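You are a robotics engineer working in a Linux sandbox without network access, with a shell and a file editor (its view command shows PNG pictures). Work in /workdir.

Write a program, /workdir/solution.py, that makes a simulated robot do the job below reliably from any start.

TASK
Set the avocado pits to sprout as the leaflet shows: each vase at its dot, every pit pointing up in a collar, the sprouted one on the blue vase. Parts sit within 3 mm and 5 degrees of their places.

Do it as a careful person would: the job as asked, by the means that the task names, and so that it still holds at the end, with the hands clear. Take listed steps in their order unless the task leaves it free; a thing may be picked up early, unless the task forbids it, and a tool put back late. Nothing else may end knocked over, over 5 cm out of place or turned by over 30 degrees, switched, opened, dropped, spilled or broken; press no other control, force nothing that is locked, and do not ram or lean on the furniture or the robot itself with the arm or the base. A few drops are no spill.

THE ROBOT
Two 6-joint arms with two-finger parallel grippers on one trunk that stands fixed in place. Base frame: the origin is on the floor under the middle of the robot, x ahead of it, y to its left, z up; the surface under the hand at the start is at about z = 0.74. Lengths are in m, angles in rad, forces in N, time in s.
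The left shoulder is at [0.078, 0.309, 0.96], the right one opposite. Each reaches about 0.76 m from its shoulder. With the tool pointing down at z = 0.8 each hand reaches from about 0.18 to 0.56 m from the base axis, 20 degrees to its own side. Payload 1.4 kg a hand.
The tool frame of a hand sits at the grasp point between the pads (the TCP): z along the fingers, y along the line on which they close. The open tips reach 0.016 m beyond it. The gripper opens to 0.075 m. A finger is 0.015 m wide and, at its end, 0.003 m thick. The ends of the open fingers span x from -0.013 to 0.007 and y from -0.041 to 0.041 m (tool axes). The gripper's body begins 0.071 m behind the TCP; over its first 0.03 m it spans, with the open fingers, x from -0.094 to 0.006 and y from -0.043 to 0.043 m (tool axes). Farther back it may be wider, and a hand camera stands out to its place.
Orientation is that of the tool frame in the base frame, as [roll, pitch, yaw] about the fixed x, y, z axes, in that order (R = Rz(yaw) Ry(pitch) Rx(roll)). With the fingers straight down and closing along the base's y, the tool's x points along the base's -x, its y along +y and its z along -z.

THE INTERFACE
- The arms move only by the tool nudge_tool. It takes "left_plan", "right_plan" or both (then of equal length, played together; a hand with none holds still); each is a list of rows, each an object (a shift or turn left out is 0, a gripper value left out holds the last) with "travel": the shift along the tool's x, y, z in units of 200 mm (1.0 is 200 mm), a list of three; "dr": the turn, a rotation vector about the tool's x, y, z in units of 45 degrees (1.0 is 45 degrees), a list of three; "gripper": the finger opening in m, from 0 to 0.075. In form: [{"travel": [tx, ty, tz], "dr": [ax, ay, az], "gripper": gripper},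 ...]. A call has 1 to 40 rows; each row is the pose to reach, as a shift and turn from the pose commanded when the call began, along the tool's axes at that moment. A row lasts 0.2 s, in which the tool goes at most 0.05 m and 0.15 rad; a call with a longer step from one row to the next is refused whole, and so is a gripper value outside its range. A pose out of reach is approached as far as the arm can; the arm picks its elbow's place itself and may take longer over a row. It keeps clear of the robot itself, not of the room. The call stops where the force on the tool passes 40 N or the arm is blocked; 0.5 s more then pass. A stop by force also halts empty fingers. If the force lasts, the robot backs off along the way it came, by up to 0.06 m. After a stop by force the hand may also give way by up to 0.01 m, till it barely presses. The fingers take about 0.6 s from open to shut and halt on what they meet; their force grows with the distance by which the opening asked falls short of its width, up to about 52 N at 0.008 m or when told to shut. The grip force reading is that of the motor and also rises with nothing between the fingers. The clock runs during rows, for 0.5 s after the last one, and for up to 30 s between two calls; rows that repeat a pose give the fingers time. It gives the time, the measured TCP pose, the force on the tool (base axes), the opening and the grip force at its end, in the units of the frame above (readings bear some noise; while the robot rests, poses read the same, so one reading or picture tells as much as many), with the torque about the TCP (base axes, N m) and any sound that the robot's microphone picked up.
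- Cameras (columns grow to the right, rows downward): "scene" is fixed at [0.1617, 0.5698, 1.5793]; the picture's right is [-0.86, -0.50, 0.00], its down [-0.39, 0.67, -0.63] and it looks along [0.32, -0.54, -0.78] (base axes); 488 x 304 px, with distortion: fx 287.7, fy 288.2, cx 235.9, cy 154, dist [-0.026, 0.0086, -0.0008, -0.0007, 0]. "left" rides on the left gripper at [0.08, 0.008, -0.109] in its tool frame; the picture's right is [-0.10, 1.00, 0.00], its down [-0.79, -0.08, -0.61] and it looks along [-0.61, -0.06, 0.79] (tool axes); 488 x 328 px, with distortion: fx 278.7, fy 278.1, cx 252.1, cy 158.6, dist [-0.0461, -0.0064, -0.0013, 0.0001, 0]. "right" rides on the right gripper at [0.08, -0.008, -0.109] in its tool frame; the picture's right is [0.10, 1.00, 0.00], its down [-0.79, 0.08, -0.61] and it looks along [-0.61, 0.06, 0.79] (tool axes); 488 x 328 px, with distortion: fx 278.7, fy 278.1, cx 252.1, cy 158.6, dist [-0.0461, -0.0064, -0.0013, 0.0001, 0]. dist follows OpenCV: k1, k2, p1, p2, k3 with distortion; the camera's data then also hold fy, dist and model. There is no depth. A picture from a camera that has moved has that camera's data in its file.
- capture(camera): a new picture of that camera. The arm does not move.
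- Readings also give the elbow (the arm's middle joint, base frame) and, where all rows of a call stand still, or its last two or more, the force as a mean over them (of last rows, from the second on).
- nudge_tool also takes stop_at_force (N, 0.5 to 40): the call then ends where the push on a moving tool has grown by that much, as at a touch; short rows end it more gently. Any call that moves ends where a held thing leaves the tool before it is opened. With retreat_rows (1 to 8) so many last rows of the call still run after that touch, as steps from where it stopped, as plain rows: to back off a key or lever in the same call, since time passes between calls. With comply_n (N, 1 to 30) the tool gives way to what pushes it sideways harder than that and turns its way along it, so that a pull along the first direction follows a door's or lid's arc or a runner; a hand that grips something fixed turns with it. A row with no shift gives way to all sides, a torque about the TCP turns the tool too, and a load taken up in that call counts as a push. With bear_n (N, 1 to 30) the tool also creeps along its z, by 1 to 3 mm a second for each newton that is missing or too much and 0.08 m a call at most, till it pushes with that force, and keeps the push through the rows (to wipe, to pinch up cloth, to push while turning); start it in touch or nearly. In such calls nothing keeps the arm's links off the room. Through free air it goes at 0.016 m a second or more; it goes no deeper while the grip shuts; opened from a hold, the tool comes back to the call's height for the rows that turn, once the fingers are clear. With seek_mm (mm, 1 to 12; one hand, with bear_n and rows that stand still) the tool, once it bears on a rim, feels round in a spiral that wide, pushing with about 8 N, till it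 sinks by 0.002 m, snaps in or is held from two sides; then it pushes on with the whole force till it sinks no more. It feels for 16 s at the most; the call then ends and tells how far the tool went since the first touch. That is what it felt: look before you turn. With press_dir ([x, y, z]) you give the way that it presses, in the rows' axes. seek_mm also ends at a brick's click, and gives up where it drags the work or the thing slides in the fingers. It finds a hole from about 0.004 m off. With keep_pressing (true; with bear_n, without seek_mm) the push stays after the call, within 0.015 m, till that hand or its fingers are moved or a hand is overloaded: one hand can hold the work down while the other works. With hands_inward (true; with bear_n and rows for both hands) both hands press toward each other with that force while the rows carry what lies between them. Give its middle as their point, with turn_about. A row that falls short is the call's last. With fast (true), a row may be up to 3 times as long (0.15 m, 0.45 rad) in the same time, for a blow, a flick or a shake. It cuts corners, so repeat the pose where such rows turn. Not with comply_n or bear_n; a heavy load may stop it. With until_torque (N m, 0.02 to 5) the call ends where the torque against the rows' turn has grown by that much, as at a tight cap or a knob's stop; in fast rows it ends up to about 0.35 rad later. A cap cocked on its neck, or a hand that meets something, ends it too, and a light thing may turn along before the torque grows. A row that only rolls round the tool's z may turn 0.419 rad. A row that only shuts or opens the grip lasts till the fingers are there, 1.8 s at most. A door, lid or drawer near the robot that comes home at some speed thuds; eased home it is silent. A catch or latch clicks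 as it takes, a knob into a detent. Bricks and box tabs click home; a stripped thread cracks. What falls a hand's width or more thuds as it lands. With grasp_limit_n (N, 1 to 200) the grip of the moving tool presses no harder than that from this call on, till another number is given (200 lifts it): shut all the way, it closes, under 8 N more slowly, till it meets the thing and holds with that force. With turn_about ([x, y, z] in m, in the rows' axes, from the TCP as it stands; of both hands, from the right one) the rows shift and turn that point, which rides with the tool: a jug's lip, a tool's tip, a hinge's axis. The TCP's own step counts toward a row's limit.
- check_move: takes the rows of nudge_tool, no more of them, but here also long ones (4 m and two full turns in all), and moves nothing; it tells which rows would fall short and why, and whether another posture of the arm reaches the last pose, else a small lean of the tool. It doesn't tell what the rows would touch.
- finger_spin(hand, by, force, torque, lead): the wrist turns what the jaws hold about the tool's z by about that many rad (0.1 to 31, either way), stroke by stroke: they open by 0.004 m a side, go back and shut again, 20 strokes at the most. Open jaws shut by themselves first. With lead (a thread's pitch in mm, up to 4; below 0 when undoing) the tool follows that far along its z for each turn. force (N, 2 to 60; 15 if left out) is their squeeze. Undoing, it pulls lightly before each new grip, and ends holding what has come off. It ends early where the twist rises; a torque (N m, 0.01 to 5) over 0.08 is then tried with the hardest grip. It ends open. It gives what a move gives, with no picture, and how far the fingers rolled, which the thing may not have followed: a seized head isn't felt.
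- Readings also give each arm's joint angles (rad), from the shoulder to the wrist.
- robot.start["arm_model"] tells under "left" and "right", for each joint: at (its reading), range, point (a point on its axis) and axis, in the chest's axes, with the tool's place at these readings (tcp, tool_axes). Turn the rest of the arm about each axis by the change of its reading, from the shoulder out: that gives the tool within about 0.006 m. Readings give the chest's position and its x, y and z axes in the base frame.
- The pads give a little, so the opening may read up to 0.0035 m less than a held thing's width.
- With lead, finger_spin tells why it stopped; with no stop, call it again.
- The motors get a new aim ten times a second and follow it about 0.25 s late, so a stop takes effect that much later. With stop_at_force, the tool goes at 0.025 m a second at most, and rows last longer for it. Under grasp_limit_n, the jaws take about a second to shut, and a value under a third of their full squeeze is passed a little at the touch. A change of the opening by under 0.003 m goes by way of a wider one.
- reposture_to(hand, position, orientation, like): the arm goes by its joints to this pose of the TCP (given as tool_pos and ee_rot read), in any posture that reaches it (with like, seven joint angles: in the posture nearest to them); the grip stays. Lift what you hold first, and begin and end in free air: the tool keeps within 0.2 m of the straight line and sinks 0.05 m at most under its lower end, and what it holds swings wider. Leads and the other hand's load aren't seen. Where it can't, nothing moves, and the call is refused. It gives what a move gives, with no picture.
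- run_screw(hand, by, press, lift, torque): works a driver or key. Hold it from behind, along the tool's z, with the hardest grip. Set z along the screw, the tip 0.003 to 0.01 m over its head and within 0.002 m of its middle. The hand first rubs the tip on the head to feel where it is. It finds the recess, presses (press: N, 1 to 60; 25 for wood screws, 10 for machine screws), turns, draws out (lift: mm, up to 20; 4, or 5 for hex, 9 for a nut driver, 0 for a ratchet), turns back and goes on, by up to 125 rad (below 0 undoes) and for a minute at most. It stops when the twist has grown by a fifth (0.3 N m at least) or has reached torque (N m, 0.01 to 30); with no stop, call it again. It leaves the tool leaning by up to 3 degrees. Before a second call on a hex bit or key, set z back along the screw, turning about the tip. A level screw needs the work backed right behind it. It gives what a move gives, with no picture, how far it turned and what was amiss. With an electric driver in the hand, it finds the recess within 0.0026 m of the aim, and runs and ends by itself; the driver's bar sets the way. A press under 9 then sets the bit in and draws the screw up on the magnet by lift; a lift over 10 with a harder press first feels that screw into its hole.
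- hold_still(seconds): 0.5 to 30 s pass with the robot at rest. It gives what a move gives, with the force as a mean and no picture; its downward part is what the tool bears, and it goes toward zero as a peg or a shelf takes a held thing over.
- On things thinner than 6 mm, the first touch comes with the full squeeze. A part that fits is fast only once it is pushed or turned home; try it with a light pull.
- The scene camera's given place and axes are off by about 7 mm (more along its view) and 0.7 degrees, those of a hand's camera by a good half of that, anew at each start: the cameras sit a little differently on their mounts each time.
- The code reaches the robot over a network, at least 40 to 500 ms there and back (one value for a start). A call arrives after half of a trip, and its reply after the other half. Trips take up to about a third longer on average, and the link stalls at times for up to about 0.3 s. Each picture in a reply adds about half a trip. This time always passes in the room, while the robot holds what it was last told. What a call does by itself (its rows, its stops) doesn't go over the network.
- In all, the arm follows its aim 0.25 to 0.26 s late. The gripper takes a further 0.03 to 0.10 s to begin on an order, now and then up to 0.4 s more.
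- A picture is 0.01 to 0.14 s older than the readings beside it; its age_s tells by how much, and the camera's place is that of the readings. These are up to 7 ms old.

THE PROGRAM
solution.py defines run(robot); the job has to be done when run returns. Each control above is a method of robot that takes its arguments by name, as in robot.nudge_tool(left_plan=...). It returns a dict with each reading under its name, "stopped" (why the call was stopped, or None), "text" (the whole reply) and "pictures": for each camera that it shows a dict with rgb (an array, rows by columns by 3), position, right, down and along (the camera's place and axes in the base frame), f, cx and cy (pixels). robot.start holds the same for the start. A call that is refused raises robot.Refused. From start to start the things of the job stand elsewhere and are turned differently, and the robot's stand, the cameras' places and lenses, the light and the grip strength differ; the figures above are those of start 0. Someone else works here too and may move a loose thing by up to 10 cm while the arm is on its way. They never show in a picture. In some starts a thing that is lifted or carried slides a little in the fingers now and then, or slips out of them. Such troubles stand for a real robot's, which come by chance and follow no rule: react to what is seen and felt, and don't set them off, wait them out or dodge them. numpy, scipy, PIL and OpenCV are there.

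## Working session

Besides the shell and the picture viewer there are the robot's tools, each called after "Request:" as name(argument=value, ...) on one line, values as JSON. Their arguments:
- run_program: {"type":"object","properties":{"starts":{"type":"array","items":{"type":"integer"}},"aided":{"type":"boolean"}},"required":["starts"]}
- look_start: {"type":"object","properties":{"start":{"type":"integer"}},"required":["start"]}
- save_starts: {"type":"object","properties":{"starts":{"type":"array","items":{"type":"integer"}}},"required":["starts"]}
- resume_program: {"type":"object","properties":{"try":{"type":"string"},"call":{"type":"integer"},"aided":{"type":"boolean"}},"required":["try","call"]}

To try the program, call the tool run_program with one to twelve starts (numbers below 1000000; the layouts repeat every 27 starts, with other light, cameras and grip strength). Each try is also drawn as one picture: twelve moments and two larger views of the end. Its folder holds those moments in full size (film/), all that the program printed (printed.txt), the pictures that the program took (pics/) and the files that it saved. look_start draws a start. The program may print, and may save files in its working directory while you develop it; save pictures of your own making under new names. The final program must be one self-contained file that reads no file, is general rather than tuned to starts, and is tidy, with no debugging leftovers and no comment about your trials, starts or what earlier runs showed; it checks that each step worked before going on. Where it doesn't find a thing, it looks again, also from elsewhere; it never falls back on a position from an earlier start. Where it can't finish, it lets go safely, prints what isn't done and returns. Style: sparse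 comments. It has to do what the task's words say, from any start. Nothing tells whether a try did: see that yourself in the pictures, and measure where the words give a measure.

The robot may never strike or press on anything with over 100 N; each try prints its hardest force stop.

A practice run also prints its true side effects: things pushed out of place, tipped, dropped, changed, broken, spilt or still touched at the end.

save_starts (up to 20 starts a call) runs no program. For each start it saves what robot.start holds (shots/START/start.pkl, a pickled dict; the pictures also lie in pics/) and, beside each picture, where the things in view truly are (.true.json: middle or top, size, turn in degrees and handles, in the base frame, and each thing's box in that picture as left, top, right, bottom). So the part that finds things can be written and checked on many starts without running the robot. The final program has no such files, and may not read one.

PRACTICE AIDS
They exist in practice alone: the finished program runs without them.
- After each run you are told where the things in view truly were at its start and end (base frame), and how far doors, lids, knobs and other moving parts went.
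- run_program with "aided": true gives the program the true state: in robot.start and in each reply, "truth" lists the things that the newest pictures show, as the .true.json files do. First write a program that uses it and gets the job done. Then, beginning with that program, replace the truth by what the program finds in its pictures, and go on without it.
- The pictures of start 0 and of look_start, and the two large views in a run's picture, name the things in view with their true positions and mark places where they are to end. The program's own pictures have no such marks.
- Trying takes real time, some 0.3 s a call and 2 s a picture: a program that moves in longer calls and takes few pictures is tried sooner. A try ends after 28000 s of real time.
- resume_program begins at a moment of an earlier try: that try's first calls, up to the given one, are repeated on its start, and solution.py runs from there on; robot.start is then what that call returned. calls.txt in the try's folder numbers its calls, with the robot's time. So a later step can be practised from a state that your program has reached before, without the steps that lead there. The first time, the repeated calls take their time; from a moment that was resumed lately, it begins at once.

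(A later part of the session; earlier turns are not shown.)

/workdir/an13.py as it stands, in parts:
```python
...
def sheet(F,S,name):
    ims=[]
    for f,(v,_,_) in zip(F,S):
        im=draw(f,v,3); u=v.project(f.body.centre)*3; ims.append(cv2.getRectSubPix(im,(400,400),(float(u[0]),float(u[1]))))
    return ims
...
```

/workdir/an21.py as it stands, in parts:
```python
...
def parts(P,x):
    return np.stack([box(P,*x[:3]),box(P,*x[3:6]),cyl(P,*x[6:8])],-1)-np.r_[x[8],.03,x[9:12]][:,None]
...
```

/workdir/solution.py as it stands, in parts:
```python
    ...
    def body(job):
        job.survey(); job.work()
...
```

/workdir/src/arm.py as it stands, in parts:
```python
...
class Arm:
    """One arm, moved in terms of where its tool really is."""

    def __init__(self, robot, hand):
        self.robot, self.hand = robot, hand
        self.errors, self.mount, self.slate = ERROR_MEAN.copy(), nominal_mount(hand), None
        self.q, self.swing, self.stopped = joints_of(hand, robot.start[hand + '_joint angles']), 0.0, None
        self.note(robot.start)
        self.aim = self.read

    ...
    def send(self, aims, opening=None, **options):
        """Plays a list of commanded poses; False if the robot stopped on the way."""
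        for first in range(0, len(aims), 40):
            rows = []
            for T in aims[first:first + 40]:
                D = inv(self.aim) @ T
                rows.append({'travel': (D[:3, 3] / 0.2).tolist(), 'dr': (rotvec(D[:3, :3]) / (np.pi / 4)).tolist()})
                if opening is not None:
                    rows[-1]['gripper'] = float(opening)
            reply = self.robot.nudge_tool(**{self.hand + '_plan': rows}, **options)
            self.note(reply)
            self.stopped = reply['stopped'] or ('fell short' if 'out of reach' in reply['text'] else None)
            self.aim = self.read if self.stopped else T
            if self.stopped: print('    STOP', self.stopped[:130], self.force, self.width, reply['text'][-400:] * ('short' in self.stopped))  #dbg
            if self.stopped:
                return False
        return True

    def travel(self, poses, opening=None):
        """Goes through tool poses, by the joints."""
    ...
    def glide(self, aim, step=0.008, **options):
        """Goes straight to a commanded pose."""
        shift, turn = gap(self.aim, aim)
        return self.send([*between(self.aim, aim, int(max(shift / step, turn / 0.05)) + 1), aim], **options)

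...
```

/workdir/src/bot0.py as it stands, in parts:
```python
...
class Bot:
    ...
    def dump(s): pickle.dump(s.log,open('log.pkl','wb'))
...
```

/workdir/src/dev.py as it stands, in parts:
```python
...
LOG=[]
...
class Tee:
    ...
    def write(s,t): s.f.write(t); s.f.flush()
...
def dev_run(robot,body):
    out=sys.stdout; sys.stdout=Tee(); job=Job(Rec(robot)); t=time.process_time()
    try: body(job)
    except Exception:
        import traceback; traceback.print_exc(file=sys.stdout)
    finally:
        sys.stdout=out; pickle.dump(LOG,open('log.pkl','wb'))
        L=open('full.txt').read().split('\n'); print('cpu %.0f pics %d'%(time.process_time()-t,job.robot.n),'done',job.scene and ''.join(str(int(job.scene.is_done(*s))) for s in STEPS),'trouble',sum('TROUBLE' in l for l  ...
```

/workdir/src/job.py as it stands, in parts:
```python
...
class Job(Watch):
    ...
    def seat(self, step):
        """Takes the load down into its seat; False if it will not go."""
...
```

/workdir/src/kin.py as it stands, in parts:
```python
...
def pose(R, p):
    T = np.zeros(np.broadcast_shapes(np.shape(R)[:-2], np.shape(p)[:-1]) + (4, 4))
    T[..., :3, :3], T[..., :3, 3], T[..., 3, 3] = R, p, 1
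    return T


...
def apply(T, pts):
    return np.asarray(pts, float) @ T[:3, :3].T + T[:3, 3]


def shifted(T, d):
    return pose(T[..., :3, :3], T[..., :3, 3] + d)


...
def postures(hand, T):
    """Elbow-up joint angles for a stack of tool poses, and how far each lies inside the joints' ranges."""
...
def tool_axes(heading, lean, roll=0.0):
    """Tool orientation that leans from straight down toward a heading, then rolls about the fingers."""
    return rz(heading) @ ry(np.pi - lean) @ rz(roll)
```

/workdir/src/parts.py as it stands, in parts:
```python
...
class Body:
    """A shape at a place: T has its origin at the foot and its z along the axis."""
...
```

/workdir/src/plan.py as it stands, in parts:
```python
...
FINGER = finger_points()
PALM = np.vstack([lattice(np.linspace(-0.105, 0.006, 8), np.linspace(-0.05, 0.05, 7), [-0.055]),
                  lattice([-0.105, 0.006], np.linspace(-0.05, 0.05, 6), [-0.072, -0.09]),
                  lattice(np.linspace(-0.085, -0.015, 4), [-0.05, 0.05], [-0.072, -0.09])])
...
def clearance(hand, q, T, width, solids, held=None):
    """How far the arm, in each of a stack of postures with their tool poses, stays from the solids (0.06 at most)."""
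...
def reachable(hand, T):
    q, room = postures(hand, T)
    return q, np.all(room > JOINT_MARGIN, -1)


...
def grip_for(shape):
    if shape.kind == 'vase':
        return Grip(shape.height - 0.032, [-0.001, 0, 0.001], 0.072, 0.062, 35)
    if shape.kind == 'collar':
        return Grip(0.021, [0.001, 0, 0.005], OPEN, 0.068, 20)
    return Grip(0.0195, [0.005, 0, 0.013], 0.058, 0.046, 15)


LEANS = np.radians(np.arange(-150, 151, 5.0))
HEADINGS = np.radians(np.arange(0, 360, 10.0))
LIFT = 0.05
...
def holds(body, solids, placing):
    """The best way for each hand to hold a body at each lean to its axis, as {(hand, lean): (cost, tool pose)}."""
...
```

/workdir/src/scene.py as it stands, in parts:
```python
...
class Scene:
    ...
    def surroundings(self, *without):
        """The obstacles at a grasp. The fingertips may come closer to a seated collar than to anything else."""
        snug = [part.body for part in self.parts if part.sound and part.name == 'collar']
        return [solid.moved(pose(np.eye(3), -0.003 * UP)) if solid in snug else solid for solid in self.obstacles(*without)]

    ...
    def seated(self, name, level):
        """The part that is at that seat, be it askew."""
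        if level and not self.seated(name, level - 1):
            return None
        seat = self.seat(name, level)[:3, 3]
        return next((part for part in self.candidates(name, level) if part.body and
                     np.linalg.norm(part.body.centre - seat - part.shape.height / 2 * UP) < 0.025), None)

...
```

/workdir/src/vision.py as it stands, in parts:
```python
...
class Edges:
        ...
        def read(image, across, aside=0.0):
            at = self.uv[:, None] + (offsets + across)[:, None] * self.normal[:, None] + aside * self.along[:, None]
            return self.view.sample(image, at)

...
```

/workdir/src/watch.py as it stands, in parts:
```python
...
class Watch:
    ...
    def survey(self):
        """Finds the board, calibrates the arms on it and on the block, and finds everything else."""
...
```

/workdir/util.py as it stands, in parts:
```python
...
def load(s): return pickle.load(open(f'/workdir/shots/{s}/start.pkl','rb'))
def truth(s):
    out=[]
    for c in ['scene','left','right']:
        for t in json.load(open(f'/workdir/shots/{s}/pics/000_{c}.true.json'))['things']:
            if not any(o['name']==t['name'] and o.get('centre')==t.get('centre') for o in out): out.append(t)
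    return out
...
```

View /workdir/runs/013_start1/film.png

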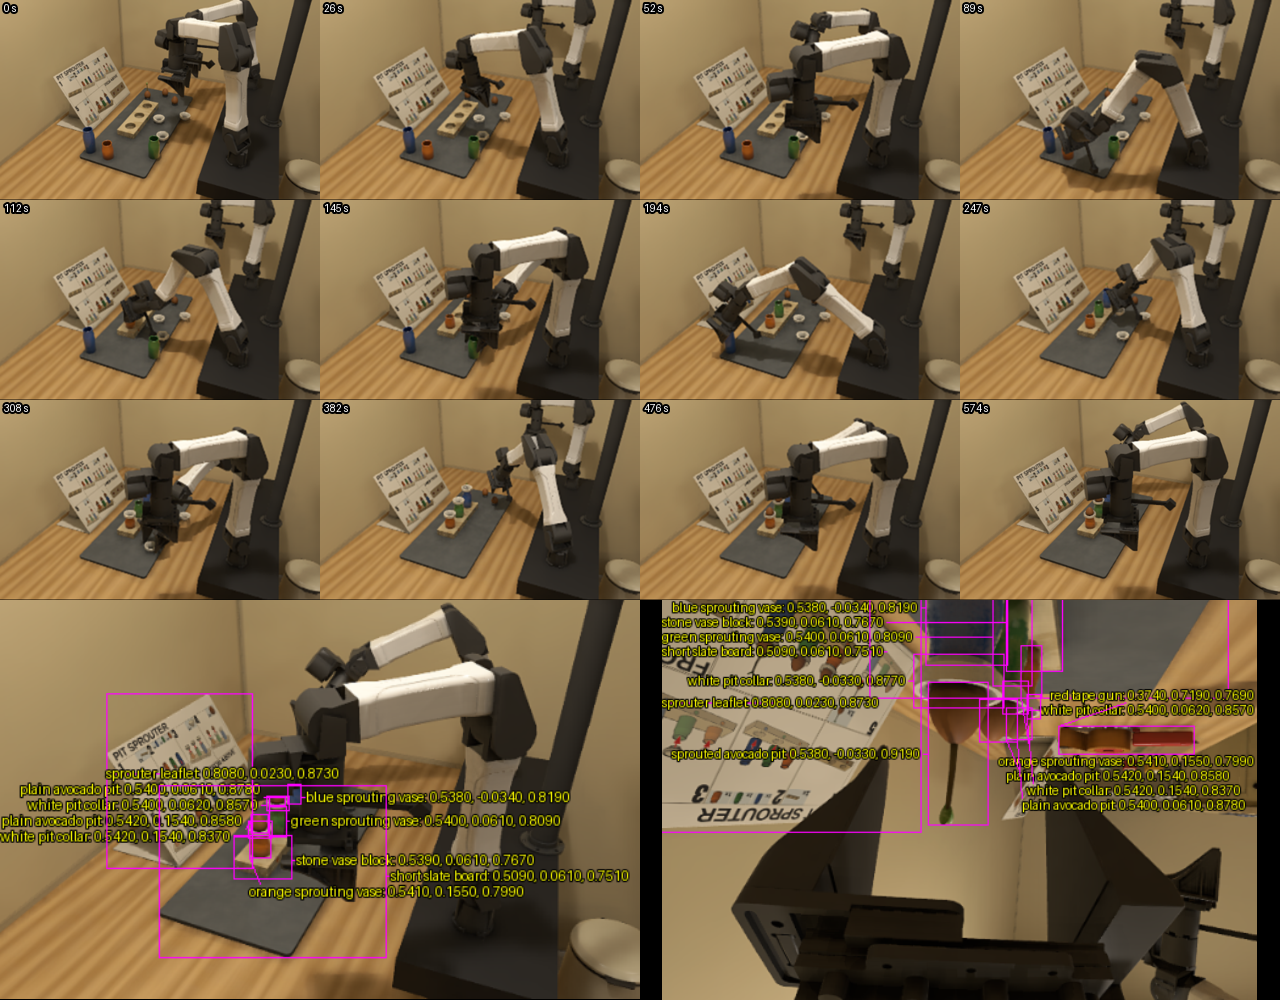

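```bash
cd /workdir; python - <<'E'
def sub(f,a,b):
    s=open('/workdir/src/'+f).read(); assert a in s,(f,a); open('/workdir/src/'+f,'w').write(s.replace(a,b))
sub('arm.py',"""            self.aim = self.read if self.stopped else T
""","""            self.trace.append((self.hand, postures(self.hand, T)[0], self.q, len(rows), bool(self.stopped), options))  #dbg
            self.aim = self.read if self.stopped else T
""")
sub('arm.py',"""    def __init__(self, robot, hand):
""","""    trace = []  #dbg

    def __init__(self, robot, hand):
""")
sub('dev.py',"pickle.dump(LOG,open('log.pkl','wb'))","pickle.dump(LOG,open('log.pkl','wb')); pickle.dump(Arm.trace,open('trace.pkl','wb')); pickle.dump(job.scene,open('scene.pkl','wb'))")
sub('dev.py',"L[-2][:100]","L[-2][:60]")
E
cat > brief.sh <<'E'
#!/bin/bash
for d in "$@"; do echo "== $d"; grep -E "^\(|check|STOP|TROUBLE|search|confirm|dots|Error|Trouble" runs/$d/full.txt | sed -E "s/, \('[a-z]+', \[[^]]*\], [0-9]+\)\]$/]/; s/ +/ /g" | cut -c1-150; done
E
chmod +x brief.sh; df -h /workdir | tail -1; du -sh runs/013_start1
```

```text
/dev/vda        252G  3.2G   78G   4% /
78M	runs/013_start1
```

Request:
run_program(starts=[0,3,5,6], aided=true)

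```text
start 0: the program ran to its end; ended at 376 s after 214 calls; force stops 0; side effects: none; picture: runs/014_start0/film.png
truly, at the start (base frame, m): stone vase block middle [0.664, -0.008, 0.767], turned 84.0 degrees; orange sprouting vase middle [0.512, 0.235, 0.787], turned 92.0 degrees; white pit collar middle [0.497, 0.07, 0.765], turned -23.0 degrees; plain avocado pit middle [0.496, -0.256, 0.781], turned -90.0 degrees; green sprouting vase middle [0.391, 0.1, 0.785], turned 157.0 degrees; white pit collar middle [0.384, -0.015, 0.753], turned -131.0 degrees; plain avocado pit middle [0.576, -0.321, 0.781], turned -90.0 degrees; blue sprouting vase middle [0.583, 0.376, 0.764], turned -178.0 degrees; white pit collar middle [0.406, -0.156, 0.754], turned -19.0 degrees; sprouted avocado pit middle [0.656, -0.256, 0.801], turned -90.0 degrees; red tape gun middle [0.424, 0.619, 0.769], turned 10.0 degrees; short slate board middle [0.574, -0.046, 0.751], turned -90.0 degrees; brown carton right bottom flap middle [0.265, 0.79, 0.744], turned to -0.0 degrees (shut 90.0, open 0.0); brown carton right wall middle [0.35, 0.79, 0.744], turned to 2.0 degrees (shut 90.0, open 0.0); brown carton back bottom flap middle [0.261, 0.825, 0.751], turned to 0.0 degrees (shut 90.0, open 0.0)
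truly, at the end (base frame, m): stone vase block middle [0.664, -0.008, 0.767], turned 84.0 degrees; orange sprouting vase middle [0.655, -0.101, 0.799], turned 50.0 degrees; white pit collar middle [0.497, 0.07, 0.765], turned -23.0 degrees; plain avocado pit middle [0.496, -0.256, 0.781], turned -90.0 degrees; green sprouting vase middle [0.663, -0.008, 0.809], turned 128.0 degrees; white pit collar middle [0.656, -0.101, 0.837], turned -153.0 degrees; plain avocado pit middle [0.576, -0.321, 0.781], turned -90.0 degrees; blue sprouting vase middle [0.674, 0.087, 0.819], turned 47.0 degrees; white pit collar middle [0.406, -0.156, 0.754], turned -19.0 degrees; sprouted avocado pit middle [0.656, -0.256, 0.801], turned -90.0 degrees; short slate board middle [0.574, -0.046, 0.751], turned -90.0 degrees; sprouter leaflet middle [0.853, -0.052, 0.873], turned -94.0 degrees; red tape gun middle [0.424, 0.619, 0.769], turned 10.0 degrees
truly, parts that move: brown carton right bottom flap turns from 90 (shut) to 0 (open) degrees: -0 at the start, -0 to -0 on the way, -0 at the end; brown carton right wall turns from 90 (shut) to 0 (open) degrees: 2 at the start, 2 to 2 on the way, 2 at the end; brown carton back bottom flap turns from 90 (shut) to 0 (open) degrees: 0 at the start, 0 to 0 on the way, 0 at the end
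cpu 24 pics 62 done 111100000 trouble 8 watch.Trouble: a part could not be seated

start 3: the program ran to its end; ended at 194 s after 111 calls; force stops 0; side effects: none; picture: runs/014_start3/film.png
truly, at the start (base frame, m): stone vase block middle [0.591, 0.084, 0.767], turned -101.0 degrees; orange sprouting vase middle [0.482, 0.449, 0.764], turned 7.0 degrees; white pit collar middle [0.384, 0.161, 0.765], turned 50.0 degrees; plain avocado pit middle [0.445, -0.16, 0.781], turned -90.0 degrees; green sprouting vase middle [0.501, 0.312, 0.797], turned 55.0 degrees; white pit collar middle [0.471, 0.043, 0.765], turned 169.0 degrees; plain avocado pit middle [0.525, -0.225, 0.781], turned -90.0 degrees; blue sprouting vase middle [0.757, 0.346, 0.764], turned -91.0 degrees; white pit collar middle [0.437, -0.078, 0.765], turned -143.0 degrees; sprouted avocado pit middle [0.606, -0.16, 0.801], turned -90.0 degrees; short slate board middle [0.525, 0.05, 0.751], turned -90.0 degrees
truly, at the end (base frame, m): stone vase block middle [0.591, 0.084, 0.767], turned -101.0 degrees; orange sprouting vase middle [0.61, 0.177, 0.799], turned -169.0 degrees; white pit collar middle [0.384, 0.161, 0.765], turned 50.0 degrees; plain avocado pit middle [0.445, -0.16, 0.781], turned -90.0 degrees; green sprouting vase middle [0.592, 0.084, 0.809], turned 34.0 degrees; white pit collar middle [0.471, 0.043, 0.765], turned 169.0 degrees; plain avocado pit middle [0.525, -0.225, 0.781], turned -90.0 degrees; blue sprouting vase middle [0.757, 0.346, 0.764], turned -91.0 degrees; white pit collar middle [0.437, -0.078, 0.765], turned -143.0 degrees; sprouted avocado pit middle [0.606, -0.16, 0.801], turned -90.0 degrees; short slate board middle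 [0.525, 0.05, 0.751], turned -90.0 degrees; sprouter leaflet middle [0.807, 0.017, 0.873], turned -89.0 degrees
cpu 17 pics 34 done 110000000 trouble 8 watch.Trouble: a part could not be seated

start 5: the program ran to its end; ended at 512 s after 340 calls; force stops 0; side effects: none; picture: runs/014_start5/film.png
truly, at the start (base frame, m): stone vase block middle [0.605, -0.05, 0.767], turned -90.0 degrees; orange sprouting vase middle [0.538, 0.236, 0.787], turned 103.0 degrees; white pit collar middle [0.401, 0.061, 0.753], turned 12.0 degrees; plain avocado pit middle [0.496, -0.26, 0.781], turned -90.0 degrees; green sprouting vase middle [0.452, 0.182, 0.797], turned 94.0 degrees; white pit collar middle [0.429, -0.063, 0.765], turned 129.0 degrees; plain avocado pit middle [0.576, -0.325, 0.781], turned -90.0 degrees; blue sprouting vase middle [0.658, 0.243, 0.807], turned 6.0 degrees; white pit collar middle [0.409, -0.169, 0.759], turned -23.0 degrees; sprouted avocado pit middle [0.656, -0.26, 0.801], turned -90.0 degrees; short slate board middle [0.575, -0.05, 0.751], turned -90.0 degrees
truly, at the end (base frame, m): stone vase block middle [0.605, -0.05, 0.767], turned -90.0 degrees; orange sprouting vase middle [0.606, 0.045, 0.799], turned 118.0 degrees; white pit collar middle [0.606, -0.144, 0.877], turned 16.0 degrees; plain avocado pit middle [0.606, -0.048, 0.878], turned -67.0 degrees; green sprouting vase middle [0.605, -0.049, 0.809], turned 69.0 degrees; white pit collar middle [0.607, 0.045, 0.837], turned 145.0 degrees; plain avocado pit middle [0.607, 0.046, 0.858], turned -58.0 degrees; blue sprouting vase middle [0.605, -0.144, 0.819], turned -8.0 degrees; white pit collar middle [0.606, -0.048, 0.857], turned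 -13.0 degrees; sprouted avocado pit middle [0.607, -0.144, 0.919], turned -77.0 degrees; short slate board middle [0.575, -0.05, 0.751], turned -90.0 degrees; red tape gun middle [0.424, 0.619, 0.769], turned 10.0 degrees; sprouter leaflet middle [0.866, 0.011, 0.873], turned -90.0 degrees
truly, parts that move: brown carton right bottom flap turns from 90 (shut) to 0 (open) degrees: -0 at the start, -0 to -0 on the way, -0 at the end
cpu 25 pics 105 done 111111111 trouble 0 [126]  check True [ 0.63  0.31 57.3 ] [-0.01  1.66 -0.04] [(

start 6: the program ran to its end; ended at 111 s after 45 calls; force stops 0; side effects: none; picture: runs/014_start6/film.png
truly, at the start (base frame, m): stone vase block middle [0.555, 0.044, 0.767], turned -90.0 degrees; orange sprouting vase middle [0.513, 0.41, 0.775], turned 89.0 degrees; white pit collar middle [0.359, 0.22, 0.758], turned 130.0 degrees; plain avocado pit middle [0.444, -0.165, 0.781], turned -91.0 degrees; green sprouting vase middle [0.441, 0.24, 0.797], turned -90.0 degrees; white pit collar middle [0.386, 0.048, 0.765], turned -172.0 degrees; plain avocado pit middle [0.523, -0.231, 0.781], turned -91.0 degrees; blue sprouting vase middle [0.592, 0.462, 0.764], turned -177.0 degrees; white pit collar middle [0.462, -0.05, 0.765], turned -126.0 degrees; sprouted avocado pit middle [0.604, -0.166, 0.801], turned -91.0 degrees; short slate board middle [0.525, 0.044, 0.751], turned -90.0 degrees; red tape gun middle [0.374, 0.719, 0.769], turned 10.0 degrees
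truly, at the end (base frame, m): stone vase block middle [0.555, 0.044, 0.767], turned -90.0 degrees; orange sprouting vase middle [0.52, 0.478, 0.775], turned 91.0 degrees; plain avocado pit middle [0.444, -0.165, 0.781], turned -91.0 degrees; green sprouting vase middle [0.441, 0.24, 0.797], turned -90.0 degrees; white pit collar middle [0.386, 0.048, 0.765], turned -172.0 degrees; plain avocado pit middle [0.523, -0.231, 0.781], turned -91.0 degrees; blue sprouting vase middle [0.592, 0.462, 0.764], turned -177.0 degrees; white pit collar middle [0.462, -0.05, 0.765], turned -126.0 degrees; sprouted avocado pit middle [0.604, -0.166, 0.801], turned -91.0 degrees; red tape gun middle [0.374, 0.719, 0.769], turned 10.0 degrees; short slate board middle [0.525, 0.044, 0.751], turned -90.0 degrees
cpu 16 pics 19 done 000000000 trouble 7 watch.Trouble: a part could not be seated
```

```bash
cd /workdir; ./brief.sh 014_start0 014_start3 014_start5 014_start6 | uniq; cut -c1-170 runs/014_start6/full.txt | head -40
```

```text
== 014_start0
 confirm sprout [ 0.66 -0.25 0.78] 0.71 [(0.81, 0.78, 2)]
[0]dots [0. 0. 0.]
('orange', 0) orange left cost 0.0 lean 0 stopover t 81.1
[17] check True [-0.01 0.02 57.3 ] [ 1.18 0.96 -0.33] [('orange', [0.655, -0.101, 0.799], 0)]
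('green', 0) green right cost 0.1 lean 55 direct t 177.3
[29] check True [-0.02 0. 57.3 ] [ 0.37 0.47 -0.15] [('green', [0.663, -0.008, 0.809], 0)]
('blue', 0) blue left cost 1.0 lean 8 stopover t 218.8
[54] check True [-0. -0.04 57.3 ] [ 0.91 -1.8 -0.07] [('blue', [0.674, 0.087, 0.819], 0)]
('orange', 1) collar right cost 0.0 lean 45 direct t 330.8
[66] check True [-1.1 0.66 57.29] [-0.34 -0.11 1.14] [('white', [0.656, -0.101, 0.837], 0)]
 TROUBLE no way was found to take the part
 raise Trouble('a part could not be seated')
watch.Trouble: a part could not be seated
== 014_start3
 confirm collar [0.38 0.16 0.78] 0.59 [(0.68, 0.61, 179)]
[0] confirm sprout [ 0.6 -0.16 0.78] 0.71 [(0.81, 0.77, 1)]
[1]dots [0.34 0.65 0.46]
('orange', 0) orange left cost 4.2 lean 33 direct t 98.2
[13] check True [-0.06 0.02 57.3 ] [ 1.77 -0.71 -1.59] [('orange', [0.61, 0.177, 0.799], 0)]
('green', 0) green left cost 0.0 lean 35 direct t 153.0
[25] check True [ 0.04 -0. 57.3 ] [ 1.15 -0.59 -0.62] [('green', [0.592, 0.084, 0.809], 0)]
 TROUBLE no way was found to take the part
 raise Trouble('a part could not be seated')
watch.Trouble: a part could not be seated
== 014_start5
 confirm pit [ 0.58 -0.32 0.78] 0.79 [(0.9, 0.89, 2)]
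[0] confirm sprout [ 0.66 -0.26 0.78] 0.69 [(0.86, 0.81, 3)]
[1]dots [0.27 0.63 0.46]
('orange', 0) orange left cost 1.5 lean 55 direct t 85.2
[13] check True [ 0. -0.03 57.3 ] [0.53 0.19 0.19] [('orange', [0.606, 0.045, 0.799], 0)]
('green', 0) green right cost 0.0 lean 45 direct t 129.1
[25] check True [-0.05 0.03 57.3 ] [ 0.93 0.66 -0.78] [('green', [0.605, -0.05, 0.809], 0)]
('blue', 0) blue left cost 0.4 lean 65 direct t 177.4
[37] check True [-0. -0.01 57.3 ] [ 0.71 -0.17 0.77] [('blue', [0.605, -0.144, 0.819], 0)]
('orange', 1) collar left cost 0.0 lean 40 direct t 225.4
[49] check True [-0.3 -0.11 57.3 ] [ 0.04 -0.68 0.54] [('white', [0.607, 0.045, 0.837], 0)]
('green', 1) collar right cost 0.1 lean 36 stopover t 258.2
[74] check True [-0.37 0.12 57.3 ] [ 0.26 1.69 -0.26] [('white', [0.606, -0.048, 0.857], 0)]
('blue', 1) collar right cost 0.1 lean 40 direct t 343.2
[86] check True [-0.44 0.19 57.3 ] [ 1.14 -1.2 0.22] [('white', [0.606, -0.145, 0.877], 0)]
('orange', 2) pit right cost 1.3 lean 50 direct t 377.9
[98] check True [ 0.33 2.69 57.24] [ 0.75 0.61 -0.72] [('plain', [0.607, 0.046, 0.858], 3)]
('green', 2) pit right cost 1.4 lean 55 direct t 421.0
[112] check True [-0.13 0.79 57.29] [0.48 0.11 0.25] [('plain', [0.606, -0.048, 0.878], 1)]
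('blue', 2) sprout right cost 1.8 lean 50 direct t 468.6
[126] check True [ 0.63 0.31 57.3 ] [-0.01 1.66 -0.04] [('white', [0.606, -0.144, 0.877], 0)]
== 014_start6
 confirm orange [0.51 0.41 0.77] 0.58 [(0.64, 0.68, 0)]
[0] confirm sprout [ 0.59 -0.17 0.78] 0.74 [(0.86, 0.8, 0)]
[1]dots [0.21 0.62 0.38]
('orange', 0) orange left cost 1.6 lean 50 direct t 100.3
 TROUBLE no way was found to take the part
 raise Trouble('a part could not be seated')
watch.Trouble: a part could not be seated
calibration [0.86 0.79 0.76 0.73 0.82 0.73 0.83 0.8  0.9  0.78 0.85 0.88]
   ? orange [0.51 0.41 0.74] (0.58, 0.58, 0, False)
   ? orange [ 0.43 -0.17  0.75] (0.17, 0.23, 108, False)
   ? orange [ 0.6  -0.18  0.75] (0.36, 0.15, 94, False)
   ? orange [ 0.51 -0.24  0.75] (0.21, 0.17, 94, False)
   ? green [0.43 0.24 0.75] (0.7, 0.82, 0, False)
   ? blue [0.6  0.46 0.74] (0.83, 0.69, 91, False)
   ? collar [ 0.47 -0.06  0.75] (0.79, 0.49, 1, False)
   ? collar [0.39 0.05 0.75] (0.78, 0.49, 1, False)
   ? collar [0.34 0.23 0.74] (0.8, 0.47, 28, False)
   ? pit [ 0.43 -0.17  0.75] (0.87, 0.84, 1, False)
   ? pit [ 0.59 -0.17  0.75] (0.74, 0.8, 2, False)
   ? pit [ 0.52 -0.24  0.75] (0.81, 0.85, 4, False)
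   leaf 0.0
   leaf 0.0
   leaf 0.8843442797660828
   confirm orange [0.51 0.41 0.77] 0.58 [(0.64, 0.68, 0)]
[0]   confirm sprout [ 0.59 -0.17  0.78] 0.74 [(0.86, 0.8, 0)]
[1]dots [0.21 0.62 0.38]
('orange', 0) orange left cost 1.6 lean 50 direct t 100.3
    track orange [(135, 0.29, 0.0, 8.5), (155, 0.15, 0.0, 0.0)] [-3.55 -4.23 -7.9 ]
[2]   ? orange [0.67 0.52 0.74] (0.75, 0.8, 94, False)
  TROUBLE no way was found to take the part
  TROUBLE no way was found to take the part
  TROUBLE no way was found to take the part
  TROUBLE no way was found to take the part
  TROUBLE no way was found to take the part
  TROUBLE no way was found to take the part
  TROUBLE no way was found to take the part
Traceback (most recent call last):
  File "/workdir/src/dev.py", line 38, in dev_run
    try: body(job)
         ~~~~^^^^^
  File "solution.py", line 6, in body
    job.survey(); job.work()
                  ~~~~~~~~^^
  File "/workdir/src/job.py", line 40, in work
    self.complete(step)
    ~~~~~~~~~~~~~^^^^^^
  File "/workdir/src/job.py", line 52, in complete
```

```bash
cd /workdir; awk '/^[0-9]/{s=$1} /collar|vase|pit/{ if ($NF>5) print s, $0}' truths.txt | cut -c1-110; python - <<'E'
import cv2,numpy as np
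a=cv2.imread('runs/014_start6/fit002.jpg'); b=cv2.imread('runs/014_start3/fit000.jpg'); cv2.imwrite('v/sheet.png',np.hstack([a,b]))
E
```

```text
0     blue sprouting vase [0.583, 0.376, 0.764] [0.047, 0.047, 0.11] -178.0 90
3     blue sprouting vase [0.757, 0.346, 0.764] [0.047, 0.047, 0.11] -91.0 90
3     orange sprouting vase [0.482, 0.449, 0.764] [0.047, 0.047, 0.07] 7.0 90
5     white pit collar [0.409, -0.169, 0.759] [0.054, 0.053, 0.026] -23.0 50
6     blue sprouting vase [0.592, 0.462, 0.764] [0.047, 0.047, 0.11] -177.0 90
6     white pit collar [0.359, 0.22, 0.758] [0.054, 0.053, 0.026] 130.0 28
7     blue sprouting vase [0.647, 0.409, 0.763] [0.047, 0.047, 0.11] 179.0 90
8     blue sprouting vase [0.621, 0.522, 0.764] [0.047, 0.047, 0.11] 5.0 90
8     white pit collar [0.359, 0.259, 0.759] [0.054, 0.053, 0.026] 76.0 50
8     white pit collar [0.354, 0.14, 0.759] [0.054, 0.053, 0.026] 151.0 50
10     white pit collar [0.356, 0.041, 0.759] [0.054, 0.053, 0.026] 23.0 50
15     blue sprouting vase [0.759, 0.28, 0.764] [0.047, 0.047, 0.11] -94.0 90
16     blue sprouting vase [0.69, 0.297, 0.791] [0.047, 0.047, 0.11] 116.0 50
17     white pit collar [0.357, 0.147, 0.759] [0.054, 0.053, 0.026] 155.0 50
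18     white pit collar [0.356, -0.072, 0.759] [0.054, 0.053, 0.026] 83.0 50
19     orange sprouting vase [0.572, 0.444, 0.764] [0.047, 0.047, 0.07] -177.0 90
20     green sprouting vase [0.31, 0.306, 0.764] [0.047, 0.047, 0.09] -91.0 90
21     white pit collar [0.357, 0.019, 0.759] [0.054, 0.053, 0.026] -24.0 50
24     blue sprouting vase [0.765, 0.235, 0.764] [0.047, 0.047, 0.11] -91.0 90
24     white pit collar [0.359, -0.021, 0.758] [0.054, 0.053, 0.026] -90.0 28
25     green sprouting vase [0.299, 0.227, 0.764] [0.047, 0.047, 0.09] -94.0 90
26     blue sprouting vase [0.749, 0.387, 0.764] [0.047, 0.047, 0.11] -86.0 90
26     white pit collar [0.354, 0.133, 0.759] [0.054, 0.053, 0.026] 31.0 50
```

View /workdir/v/sheet.png

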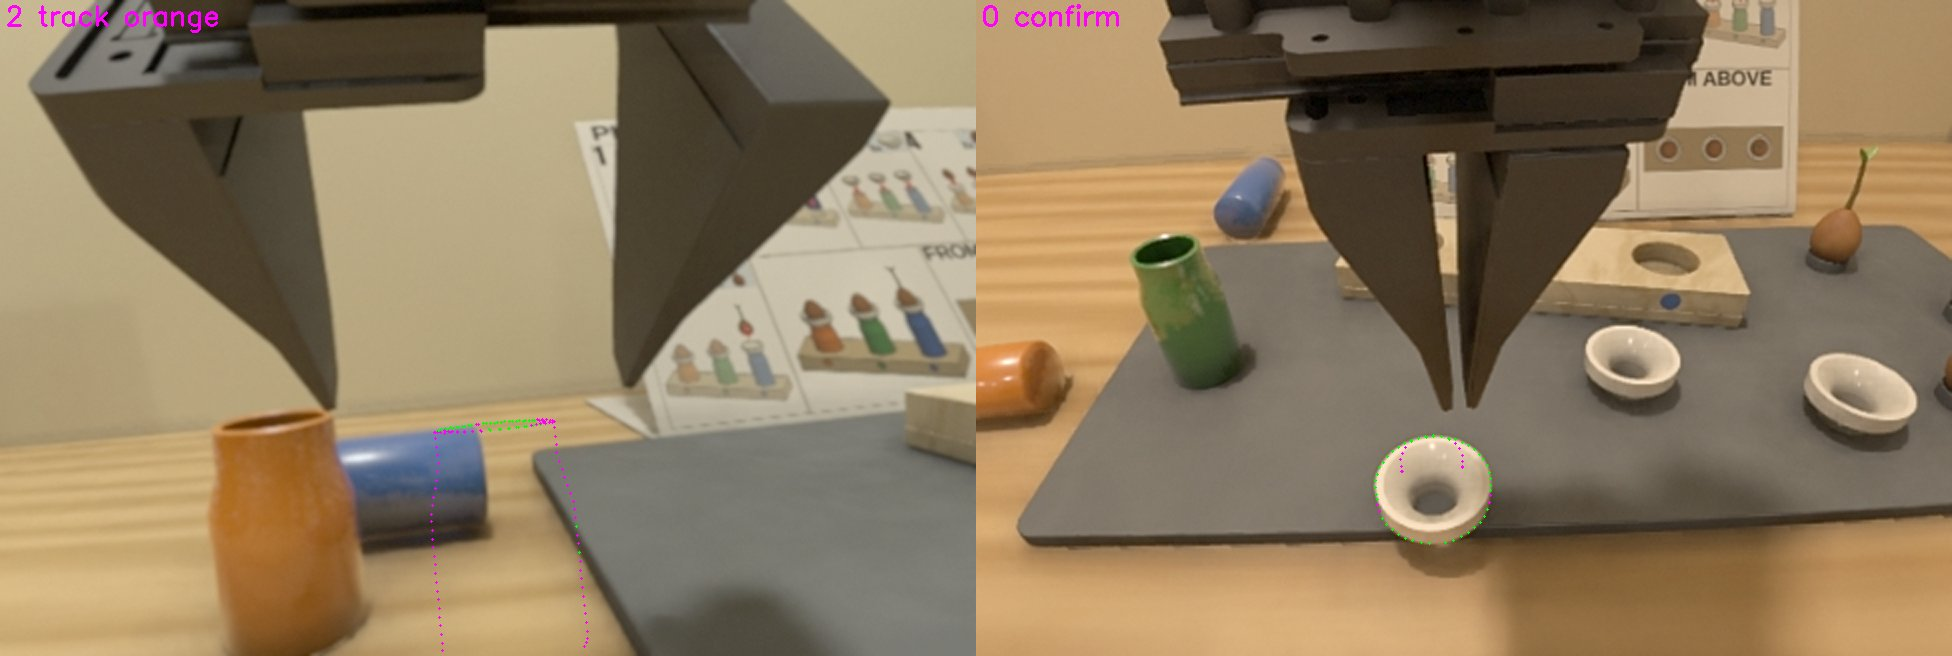

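```bash
cd /workdir; export OMP_NUM_THREADS=1 OPENBLAS_NUM_THREADS=1; cat > t7.py <<'E'
from util import *
from job import *
import plan
def scene_of(d):
    sc=pickle.load(open(f'runs/{d}/scene.pkl','rb'))
    for p in sc.parts:
        p.shape=SHAPES[p.name]
        if p.body: p.body=Body(p.shape,p.body.T)
    return sc
def why(body,solids,placing):
    grip=grip_for(body.shape); heading,lean=np.meshgrid(HEADINGS,LEANS)
    T=(body.T@pose(tool_axes(heading,lean),grip.height*UP)@pose(np.eye(3),-grip.pad)).reshape(-1,4,4)
    for hand in HANDS:
        q,ok=reachable(hand,T); ok2=ok&(T[:,2,2]<-.15)&(abs(T[:,2,1])<.65); ok3=ok2&reachable(hand,shifted(T,LIFT*UP))[1]
        print(hand,ok.sum(),ok2.sum(),ok3.sum(),'best room',postures(hand,T)[1][:,2].max())
        k=np.flatnonzero(ok3)
        if len(k):
            room=clearance(hand,q[k],T[k],grip.release if placing else grip.opening,[body,*solids]); tips,rest=room[:,:2*len(FINGER)].min(1),room[:,2*len(FINGER):].min(1)
            for j in np.argsort(-np.minimum(tips+.004,rest))[:3]: print('   ',np.degrees([heading.ravel()[k[j]],lean.ravel()[k[j]]]),tips[j]*1e3,rest[j]*1e3,room[j].argmin()-2*len(FINGER)-len(PALM),q[k[j]])
if __name__=='__main__':
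    sc=scene_of('014_start0'); goal=Body(SHAPES['collar'],sc.seat('green',1)); print(goal.centre); why(goal,sc.surroundings(),True)
    print(sorted((h,int(np.degrees(LEANS[i])),round(c[0],1)) for (h,i),c in holds(goal,sc.surroundings(),True).items()))
    for p in sc.parts[3:6]: print(p.body.centre,p.sound,sc.seated('green',1) is p,len(holds(p.body,sc.surroundings(p),False)))
    sc=scene_of('014_start3'); p=sc.parts[2]; print(p.body.centre,p.body.axis); why(p.body,sc.surroundings(p),False)
E
python t7.py
```

```text
[ 0.67 -0.    0.86]
left 105 49 46 best room 1.2666687702520631
    [320.  55.] 6.750000175088644 23.061398416757584 -227 [-0.42  1.12  0.82  0.26  0.23  0.16]
    [330.  55.] 6.750000175088644 28.919339179992676 -227 [-0.45  1.09  0.88  0.21  0.06  0.04]
    [340.  55.] 6.750000175088644 35.53607314825058 -227 [-0.49  1.1   0.87  0.22 -0.12 -0.08]
right 112 55 47 best room 1.2937986858060362
    [10. 55.] 6.750000175088644 35.53607314825058 -227 [0.51 1.1  0.85 0.25 0.27 0.2 ]
    [20. 55.] 6.750000175088644 35.53607314825058 -227 [0.47 1.07 0.92 0.19 0.1  0.07]
    [30. 55.] 6.750000175088644 35.53607314825058 -227 [ 0.44  1.07  0.93  0.19 -0.07 -0.05]
[('left', 55, np.float64(0.1)), ('left', 59, np.float64(0.2)), ('left', 65, np.float64(0.3)), ('left', 70, np.float64(0.4)), ('left', 75, np.float64(0.6)), ('left', 80, np.float64(0.8)), ('right', 55, np.float64(0.1)), ('right', 59, np.float64(0.2)), ('right', 65, np.float64(0.3)), ('right', 70, np.float64(0.4)), ('right', 75, np.float64(0.6)), ('right', 80, np.float64(0.7))]
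[ 0.65 -0.1   0.84] True False 13
[ 0.41 -0.15  0.75] False False 23
[0.5  0.07 0.78] False False 16
[0.76 0.35 0.76] [ 1.   -0.01 -0.01]
left 11 0 0 best room 0.7334099893134046
right 0 0 0 best room 0.0
```

```bash
cd /workdir; cp solution.py main_dev.py; awk '/^[0-9]/{s=$1} /block/{ print s, $4,$5,$(NF-1)}' truths.txt | tr '\n' ';'; ls shots | tr '\n' ' '
cat > solution.py <<'E'
import sys
sys.path.insert(0,'/workdir/src')
from dev import *
def run(robot):
    def body(job):
        job.survey(); a=job.use('left')
        for lean,r in ((70,0),(90,0),(0,0),(45,0)):
            R=tool_axes(-.5,np.radians(lean)); low=np.array([.085,0,-.118]) if lean>60 else np.array([.007,0,.016])
            T=pose(R,np.array([.47,.24,BOARD_Z+(.03 if lean>60 else .012)])-R@low)
            job.scene.parts=[]; a.travel([shifted(a.tool,.05*UP),shifted(T,.1*UP),T],.02)
            for k in range(12):
                a.glide(shifted(a.aim,-.002*UP)); print(lean,'height %.1f'%((apply(a.tool,low)[2]-BOARD_Z)*1e3),'lag %.1f'%((a.read-a.aim)[2,3]*1e3),a.force)
                if (a.read-a.aim)[2,3]>.004: break
    dev_run(robot,body)
E
grep -A12 '^7$' truths.txt | cut -c1-60
```

```text
0 [0.664, -0.008, 84.0;1 [0.539, 0.061, -91.0;2 [0.557, 0.124, 97.0;3 [0.591, 0.084, -101.0;4 [0.62, 0.035, -86.0;5 [0.605, -0.05, -90.0;6 [0.555, 0.044, -90.0;7 [0.546, 0.033, 88.0;8 [0.583, 0.16, 95.0;9 [0.566, -0.029, -66.0;10 [0.625, 0.095, -85.0;11 [0.543, 0.121, -95.0;12 [0.578, 0.115, -106.0;13 [0.63, -0.002, 110.0;14 [0.558, -0.018, 96.0;15 [0.555, 0.05, -90.0;16 [0.552, -0.01, -100.0;17 [0.555, 0.05, -90.0;18 [0.555, 0.05, -90.0;19 [0.595, 0.092, -78.0;20 [0.621, 0.102, -90.0;21 [0.555, 0.15, -90.0;22 [0.612, 0.046, 79.0;23 [0.551, 0.103, -90.0;24 [0.533, 0.102, 88.0;25 [0.58, 0.058, -96.0;26 [0.555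, 0.05, -90.0;0 1 10 11 12 13 14 15 16 17 18 19 2 20 21 22 23 24 25 26 3 4 5 6 7 8 9 7
    blue sprouting vase [0.647, 0.409, 0.763] [0.047, 0.047,
    green sprouting vase [0.423, 0.226, 0.797] [0.047, 0.047
    orange sprouting vase [0.51, 0.293, 0.787] [0.047, 0.047
    plain avocado pit [0.445, -0.21, 0.781] [0.036, 0.036, 0
    plain avocado pit [0.525, -0.275, 0.781] [0.036, 0.036, 
    short slate board [0.525, 0.0, 0.751] [0.66, 0.3, 0.022]
    sprouted avocado pit [0.606, -0.21, 0.801] [0.036, 0.036
    stone vase block [0.546, 0.033, 0.767] [0.29, 0.084, 0.0
    white pit collar [0.378, 0.118, 0.765] [0.054, 0.053, 0.
    white pit collar [0.38, 0.028, 0.765] [0.054, 0.053, 0.0
    white pit collar [0.335, -0.071, 0.753] [0.054, 0.053, 0
   other: []
```

Request:
save_starts(starts=[27,30,54,57,81,84])

```text
shots/27: start.pkl, pics/000_scene.true.json, pics/000_right.true.json, pics/000_left.true.json
shots/30: start.pkl, pics/000_scene.true.json, pics/000_right.true.json, pics/000_left.true.json
shots/54: start.pkl, pics/000_scene.true.json, pics/000_right.true.json, pics/000_left.true.json
shots/57: start.pkl, pics/000_scene.true.json, pics/000_right.true.json, pics/000_left.true.json
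shots/81: start.pkl, pics/000_scene.true.json, pics/000_right.true.json, pics/000_left.true.json
shots/84: start.pkl, pics/000_scene.true.json, pics/000_right.true.json, pics/000_left.true.json
```

```bash
cd /workdir; python - <<'E'
from util import *
for s in (0,27,54,81,3,30,57,84):
    T=truth(s); print(s,[(t['name'].split()[0][:4],t['centre'][:2],t.get('tilt')) for t in sorted(T,key=lambda t:t['name']) if 'vase' in t['name'] or 'board' in t['name']],load(s)['chest position'])
E
```

```text
0 [('blue', [0.583, 0.376], 90), ('gree', [0.391, 0.1], 0), ('oran', [0.512, 0.235], 0), ('shor', [0.574, -0.046], 0), ('ston', [0.664, -0.008], 0)] [0.0, 0.0, 0.9601]
27 [('blue', [0.583, 0.376], 90), ('gree', [0.391, 0.1], 0), ('oran', [0.512, 0.235], 0), ('ston', [0.664, -0.008], 0)] [-0.0001, -0.0002, 0.9599]
54 [('blue', [0.583, 0.376], 90), ('gree', [0.391, 0.1], 0), ('oran', [0.512, 0.235], 0), ('shor', [0.574, -0.046], 0), ('ston', [0.664, -0.008], 0)] [0.0, -0.0001, 0.9601]
81 [('blue', [0.583, 0.376], 90), ('gree', [0.391, 0.1], 0), ('oran', [0.512, 0.235], 0), ('shor', [0.574, -0.046], 0), ('ston', [0.664, -0.008], 0)] [-0.0, 0.0001, 0.9602]
3 [('blue', [0.757, 0.346], 90), ('gree', [0.501, 0.312], 0), ('oran', [0.482, 0.449], 90), ('shor', [0.525, 0.05], 0), ('ston', [0.591, 0.084], 0)] [0.0001, -0.0, 0.9599]
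30 [('blue', [0.757, 0.346], 90), ('gree', [0.501, 0.312], 0), ('oran', [0.482, 0.449], 90), ('shor', [0.525, 0.05], 0), ('ston', [0.591, 0.084], 0)] [-0.0001, -0.0001, 0.9601]
57 [('blue', [0.757, 0.346], 90), ('gree', [0.501, 0.312], 0), ('oran', [0.482, 0.449], 90), ('shor', [0.525, 0.05], 0), ('ston', [0.591, 0.084], 0)] [0.0, 0.0002, 0.96]
84 [('blue', [0.757, 0.346], 90), ('gree', [0.501, 0.312], 0), ('oran', [0.482, 0.449], 90), ('shor', [0.525, 0.05], 0), ('ston', [0.591, 0.084], 0)] [0.0001, 0.0, 0.9602]
```

Request:
run_program(starts=[1], aided=true)

```text
start 1: the program ran to its end; ended at 159 s after 85 calls; force stops 0; side effects: sprouter board is still touched; sprouter vase1 is still touched; picture: runs/016_start1/film.png
truly, at the start (base frame, m): stone vase block middle [0.539, 0.061, 0.767], turned -91.0 degrees; orange sprouting vase middle [0.549, 0.345, 0.787], turned -116.0 degrees; white pit collar middle [0.383, 0.157, 0.765], turned -3.0 degrees; plain avocado pit middle [0.426, -0.148, 0.781], turned -91.0 degrees; green sprouting vase middle [0.378, 0.271, 0.797], turned -34.0 degrees; white pit collar middle [0.446, 0.038, 0.765], turned -120.0 degrees; plain avocado pit middle [0.505, -0.214, 0.781], turned -91.0 degrees; blue sprouting vase middle [0.636, 0.34, 0.807], turned 8.0 degrees; white pit collar middle [0.34, -0.048, 0.754], turned 128.0 degrees; sprouted avocado pit middle [0.587, -0.15, 0.801], turned -91.0 degrees; short slate board middle [0.509, 0.061, 0.751], turned -91.0 degrees
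truly, at the end (base frame, m): stone vase block middle [0.539, 0.061, 0.767], turned -91.0 degrees; orange sprouting vase middle [0.549, 0.345, 0.787], turned -116.0 degrees; white pit collar middle [0.383, 0.157, 0.765], turned -3.0 degrees; plain avocado pit middle [0.426, -0.148, 0.781], turned -91.0 degrees; green sprouting vase middle [0.377, 0.271, 0.797], turned -34.0 degrees; white pit collar middle [0.446, 0.038, 0.765], turned -120.0 degrees; plain avocado pit middle [0.505, -0.214, 0.781], turned -91.0 degrees; blue sprouting vase middle [0.637, 0.34, 0.807], turned 8.0 degrees; white pit collar middle [0.34, -0.048, 0.754], turned 128.0 degrees; sprouted avocado pit middle [0.587, -0.15, 0.801], turned -91.0 degrees; short slate board middle [0.509, 0.061, 0.751], turned -91.0 degrees; sprouter leaflet middle [0.808, 0.023, 0.873], turned -90.0 degrees
cpu 8 pics 16 done 000000000 trouble 0 45 height -4.1 lag 4.1 [-6.6  2.5 12.3]
```

```bash
cd /workdir; grep height runs/016_start1/full.txt | sed 's/height//; s/  */ /g' | tr '\n' ';'
```

```text
70 28.4 lag 0.1 [0.7 0. 0.8];70 25.7 lag -0.9 [-0.1 -0.3 0.7];70 24.1 lag -0.4 [-0.5 -0.2 0.5];70 22.4 lag 0.2 [ 0.2 -0.1 1.3];70 21.2 lag 0.4 [-0.1 -0.4 0.5];70 18.6 lag 0.4 [0.3 1.2 0.3];70 16.1 lag -0.3 [-0.6 0.5 0. ];70 14.5 lag 0.4 [-0.9 0.1 0.9];70 11.6 lag -0.5 [-0.6 0.7 1.2];70 10.4 lag 0.2 [-1.4 1. 4.1];70 9.9 lag 1.6 [-4.3 0.6 9.1];70 9.4 lag 2.9 [-7.1 2.4 14.8];90 27.6 lag -1.0 [-0.3 -0.3 1.1];90 25.4 lag -1.2 [ 0. -0.3 1.3];90 24.0 lag -0.5 [-0.6 0.1 1.3];90 22.1 lag -0.7 [-0.7 -0.2 1.3];90 19.0 lag -1.1 [-0.6 0.5 1. ];90 18.3 lag -0.4 [-0.4 0.6 0. ];90 15.9 lag -0.5 [-1.2 0.1 1.4];90 13.6 lag -1.0 [-0.1 -0.4 1.1];90 12.2 lag -0.2 [-2.1 0.5 2.6];90 11.5 lag 2.0 [-8.8 1.9 12.2];90 11.2 lag 4.1 [-12.2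 4.1 19.5];0 10.2 lag 0.2 [-1.2 0.2 0. ];0 8.8 lag 1.3 [-0.4 0.2 -0.1];0 6.4 lag 0.3 [-0.3 -0.4 -0.7];0 4.4 lag 0.3 [ 2.8 -0.5 -0.6];0 3.0 lag 0.7 [0.4 0.4 0.8];0 0.6 lag 0.6 [-1.2 0.9 -0.2];0 -0.5 lag 1.1 [-0.3 0.2 -0.3];0 -2.2 lag 2.1 [-2.5 0.5 3.5];0 -2.2 lag 3.8 [-2.2 -1.2 6.4];0 -2.2 lag 5.5 [-1.4 0.4 8.5];45 9.4 lag -0.6 [-0.9 0.9 1.3];45 8.5 lag 0.3 [ 0. -0.5 1.2];45 5.5 lag -0.6 [-0.1 0.1 0.7];45 3.6 lag -0.3 [ 0. -0.2 1.3];45 1.8 lag 0.1 [-0.2 0.2 0.8];45 0.2 lag 0.2 [ 0.1 0.2 -0.2];45 -1.4 lag 0.9 [0.6 0. 1.1];45 -3.2 lag 1.0 [-1.2 0. 3.3];45 -3.4 lag 2.7 [-4. 0.2 7.6];45 -4.1 lag 4.1 [-6.6 2.5 12.3];
```

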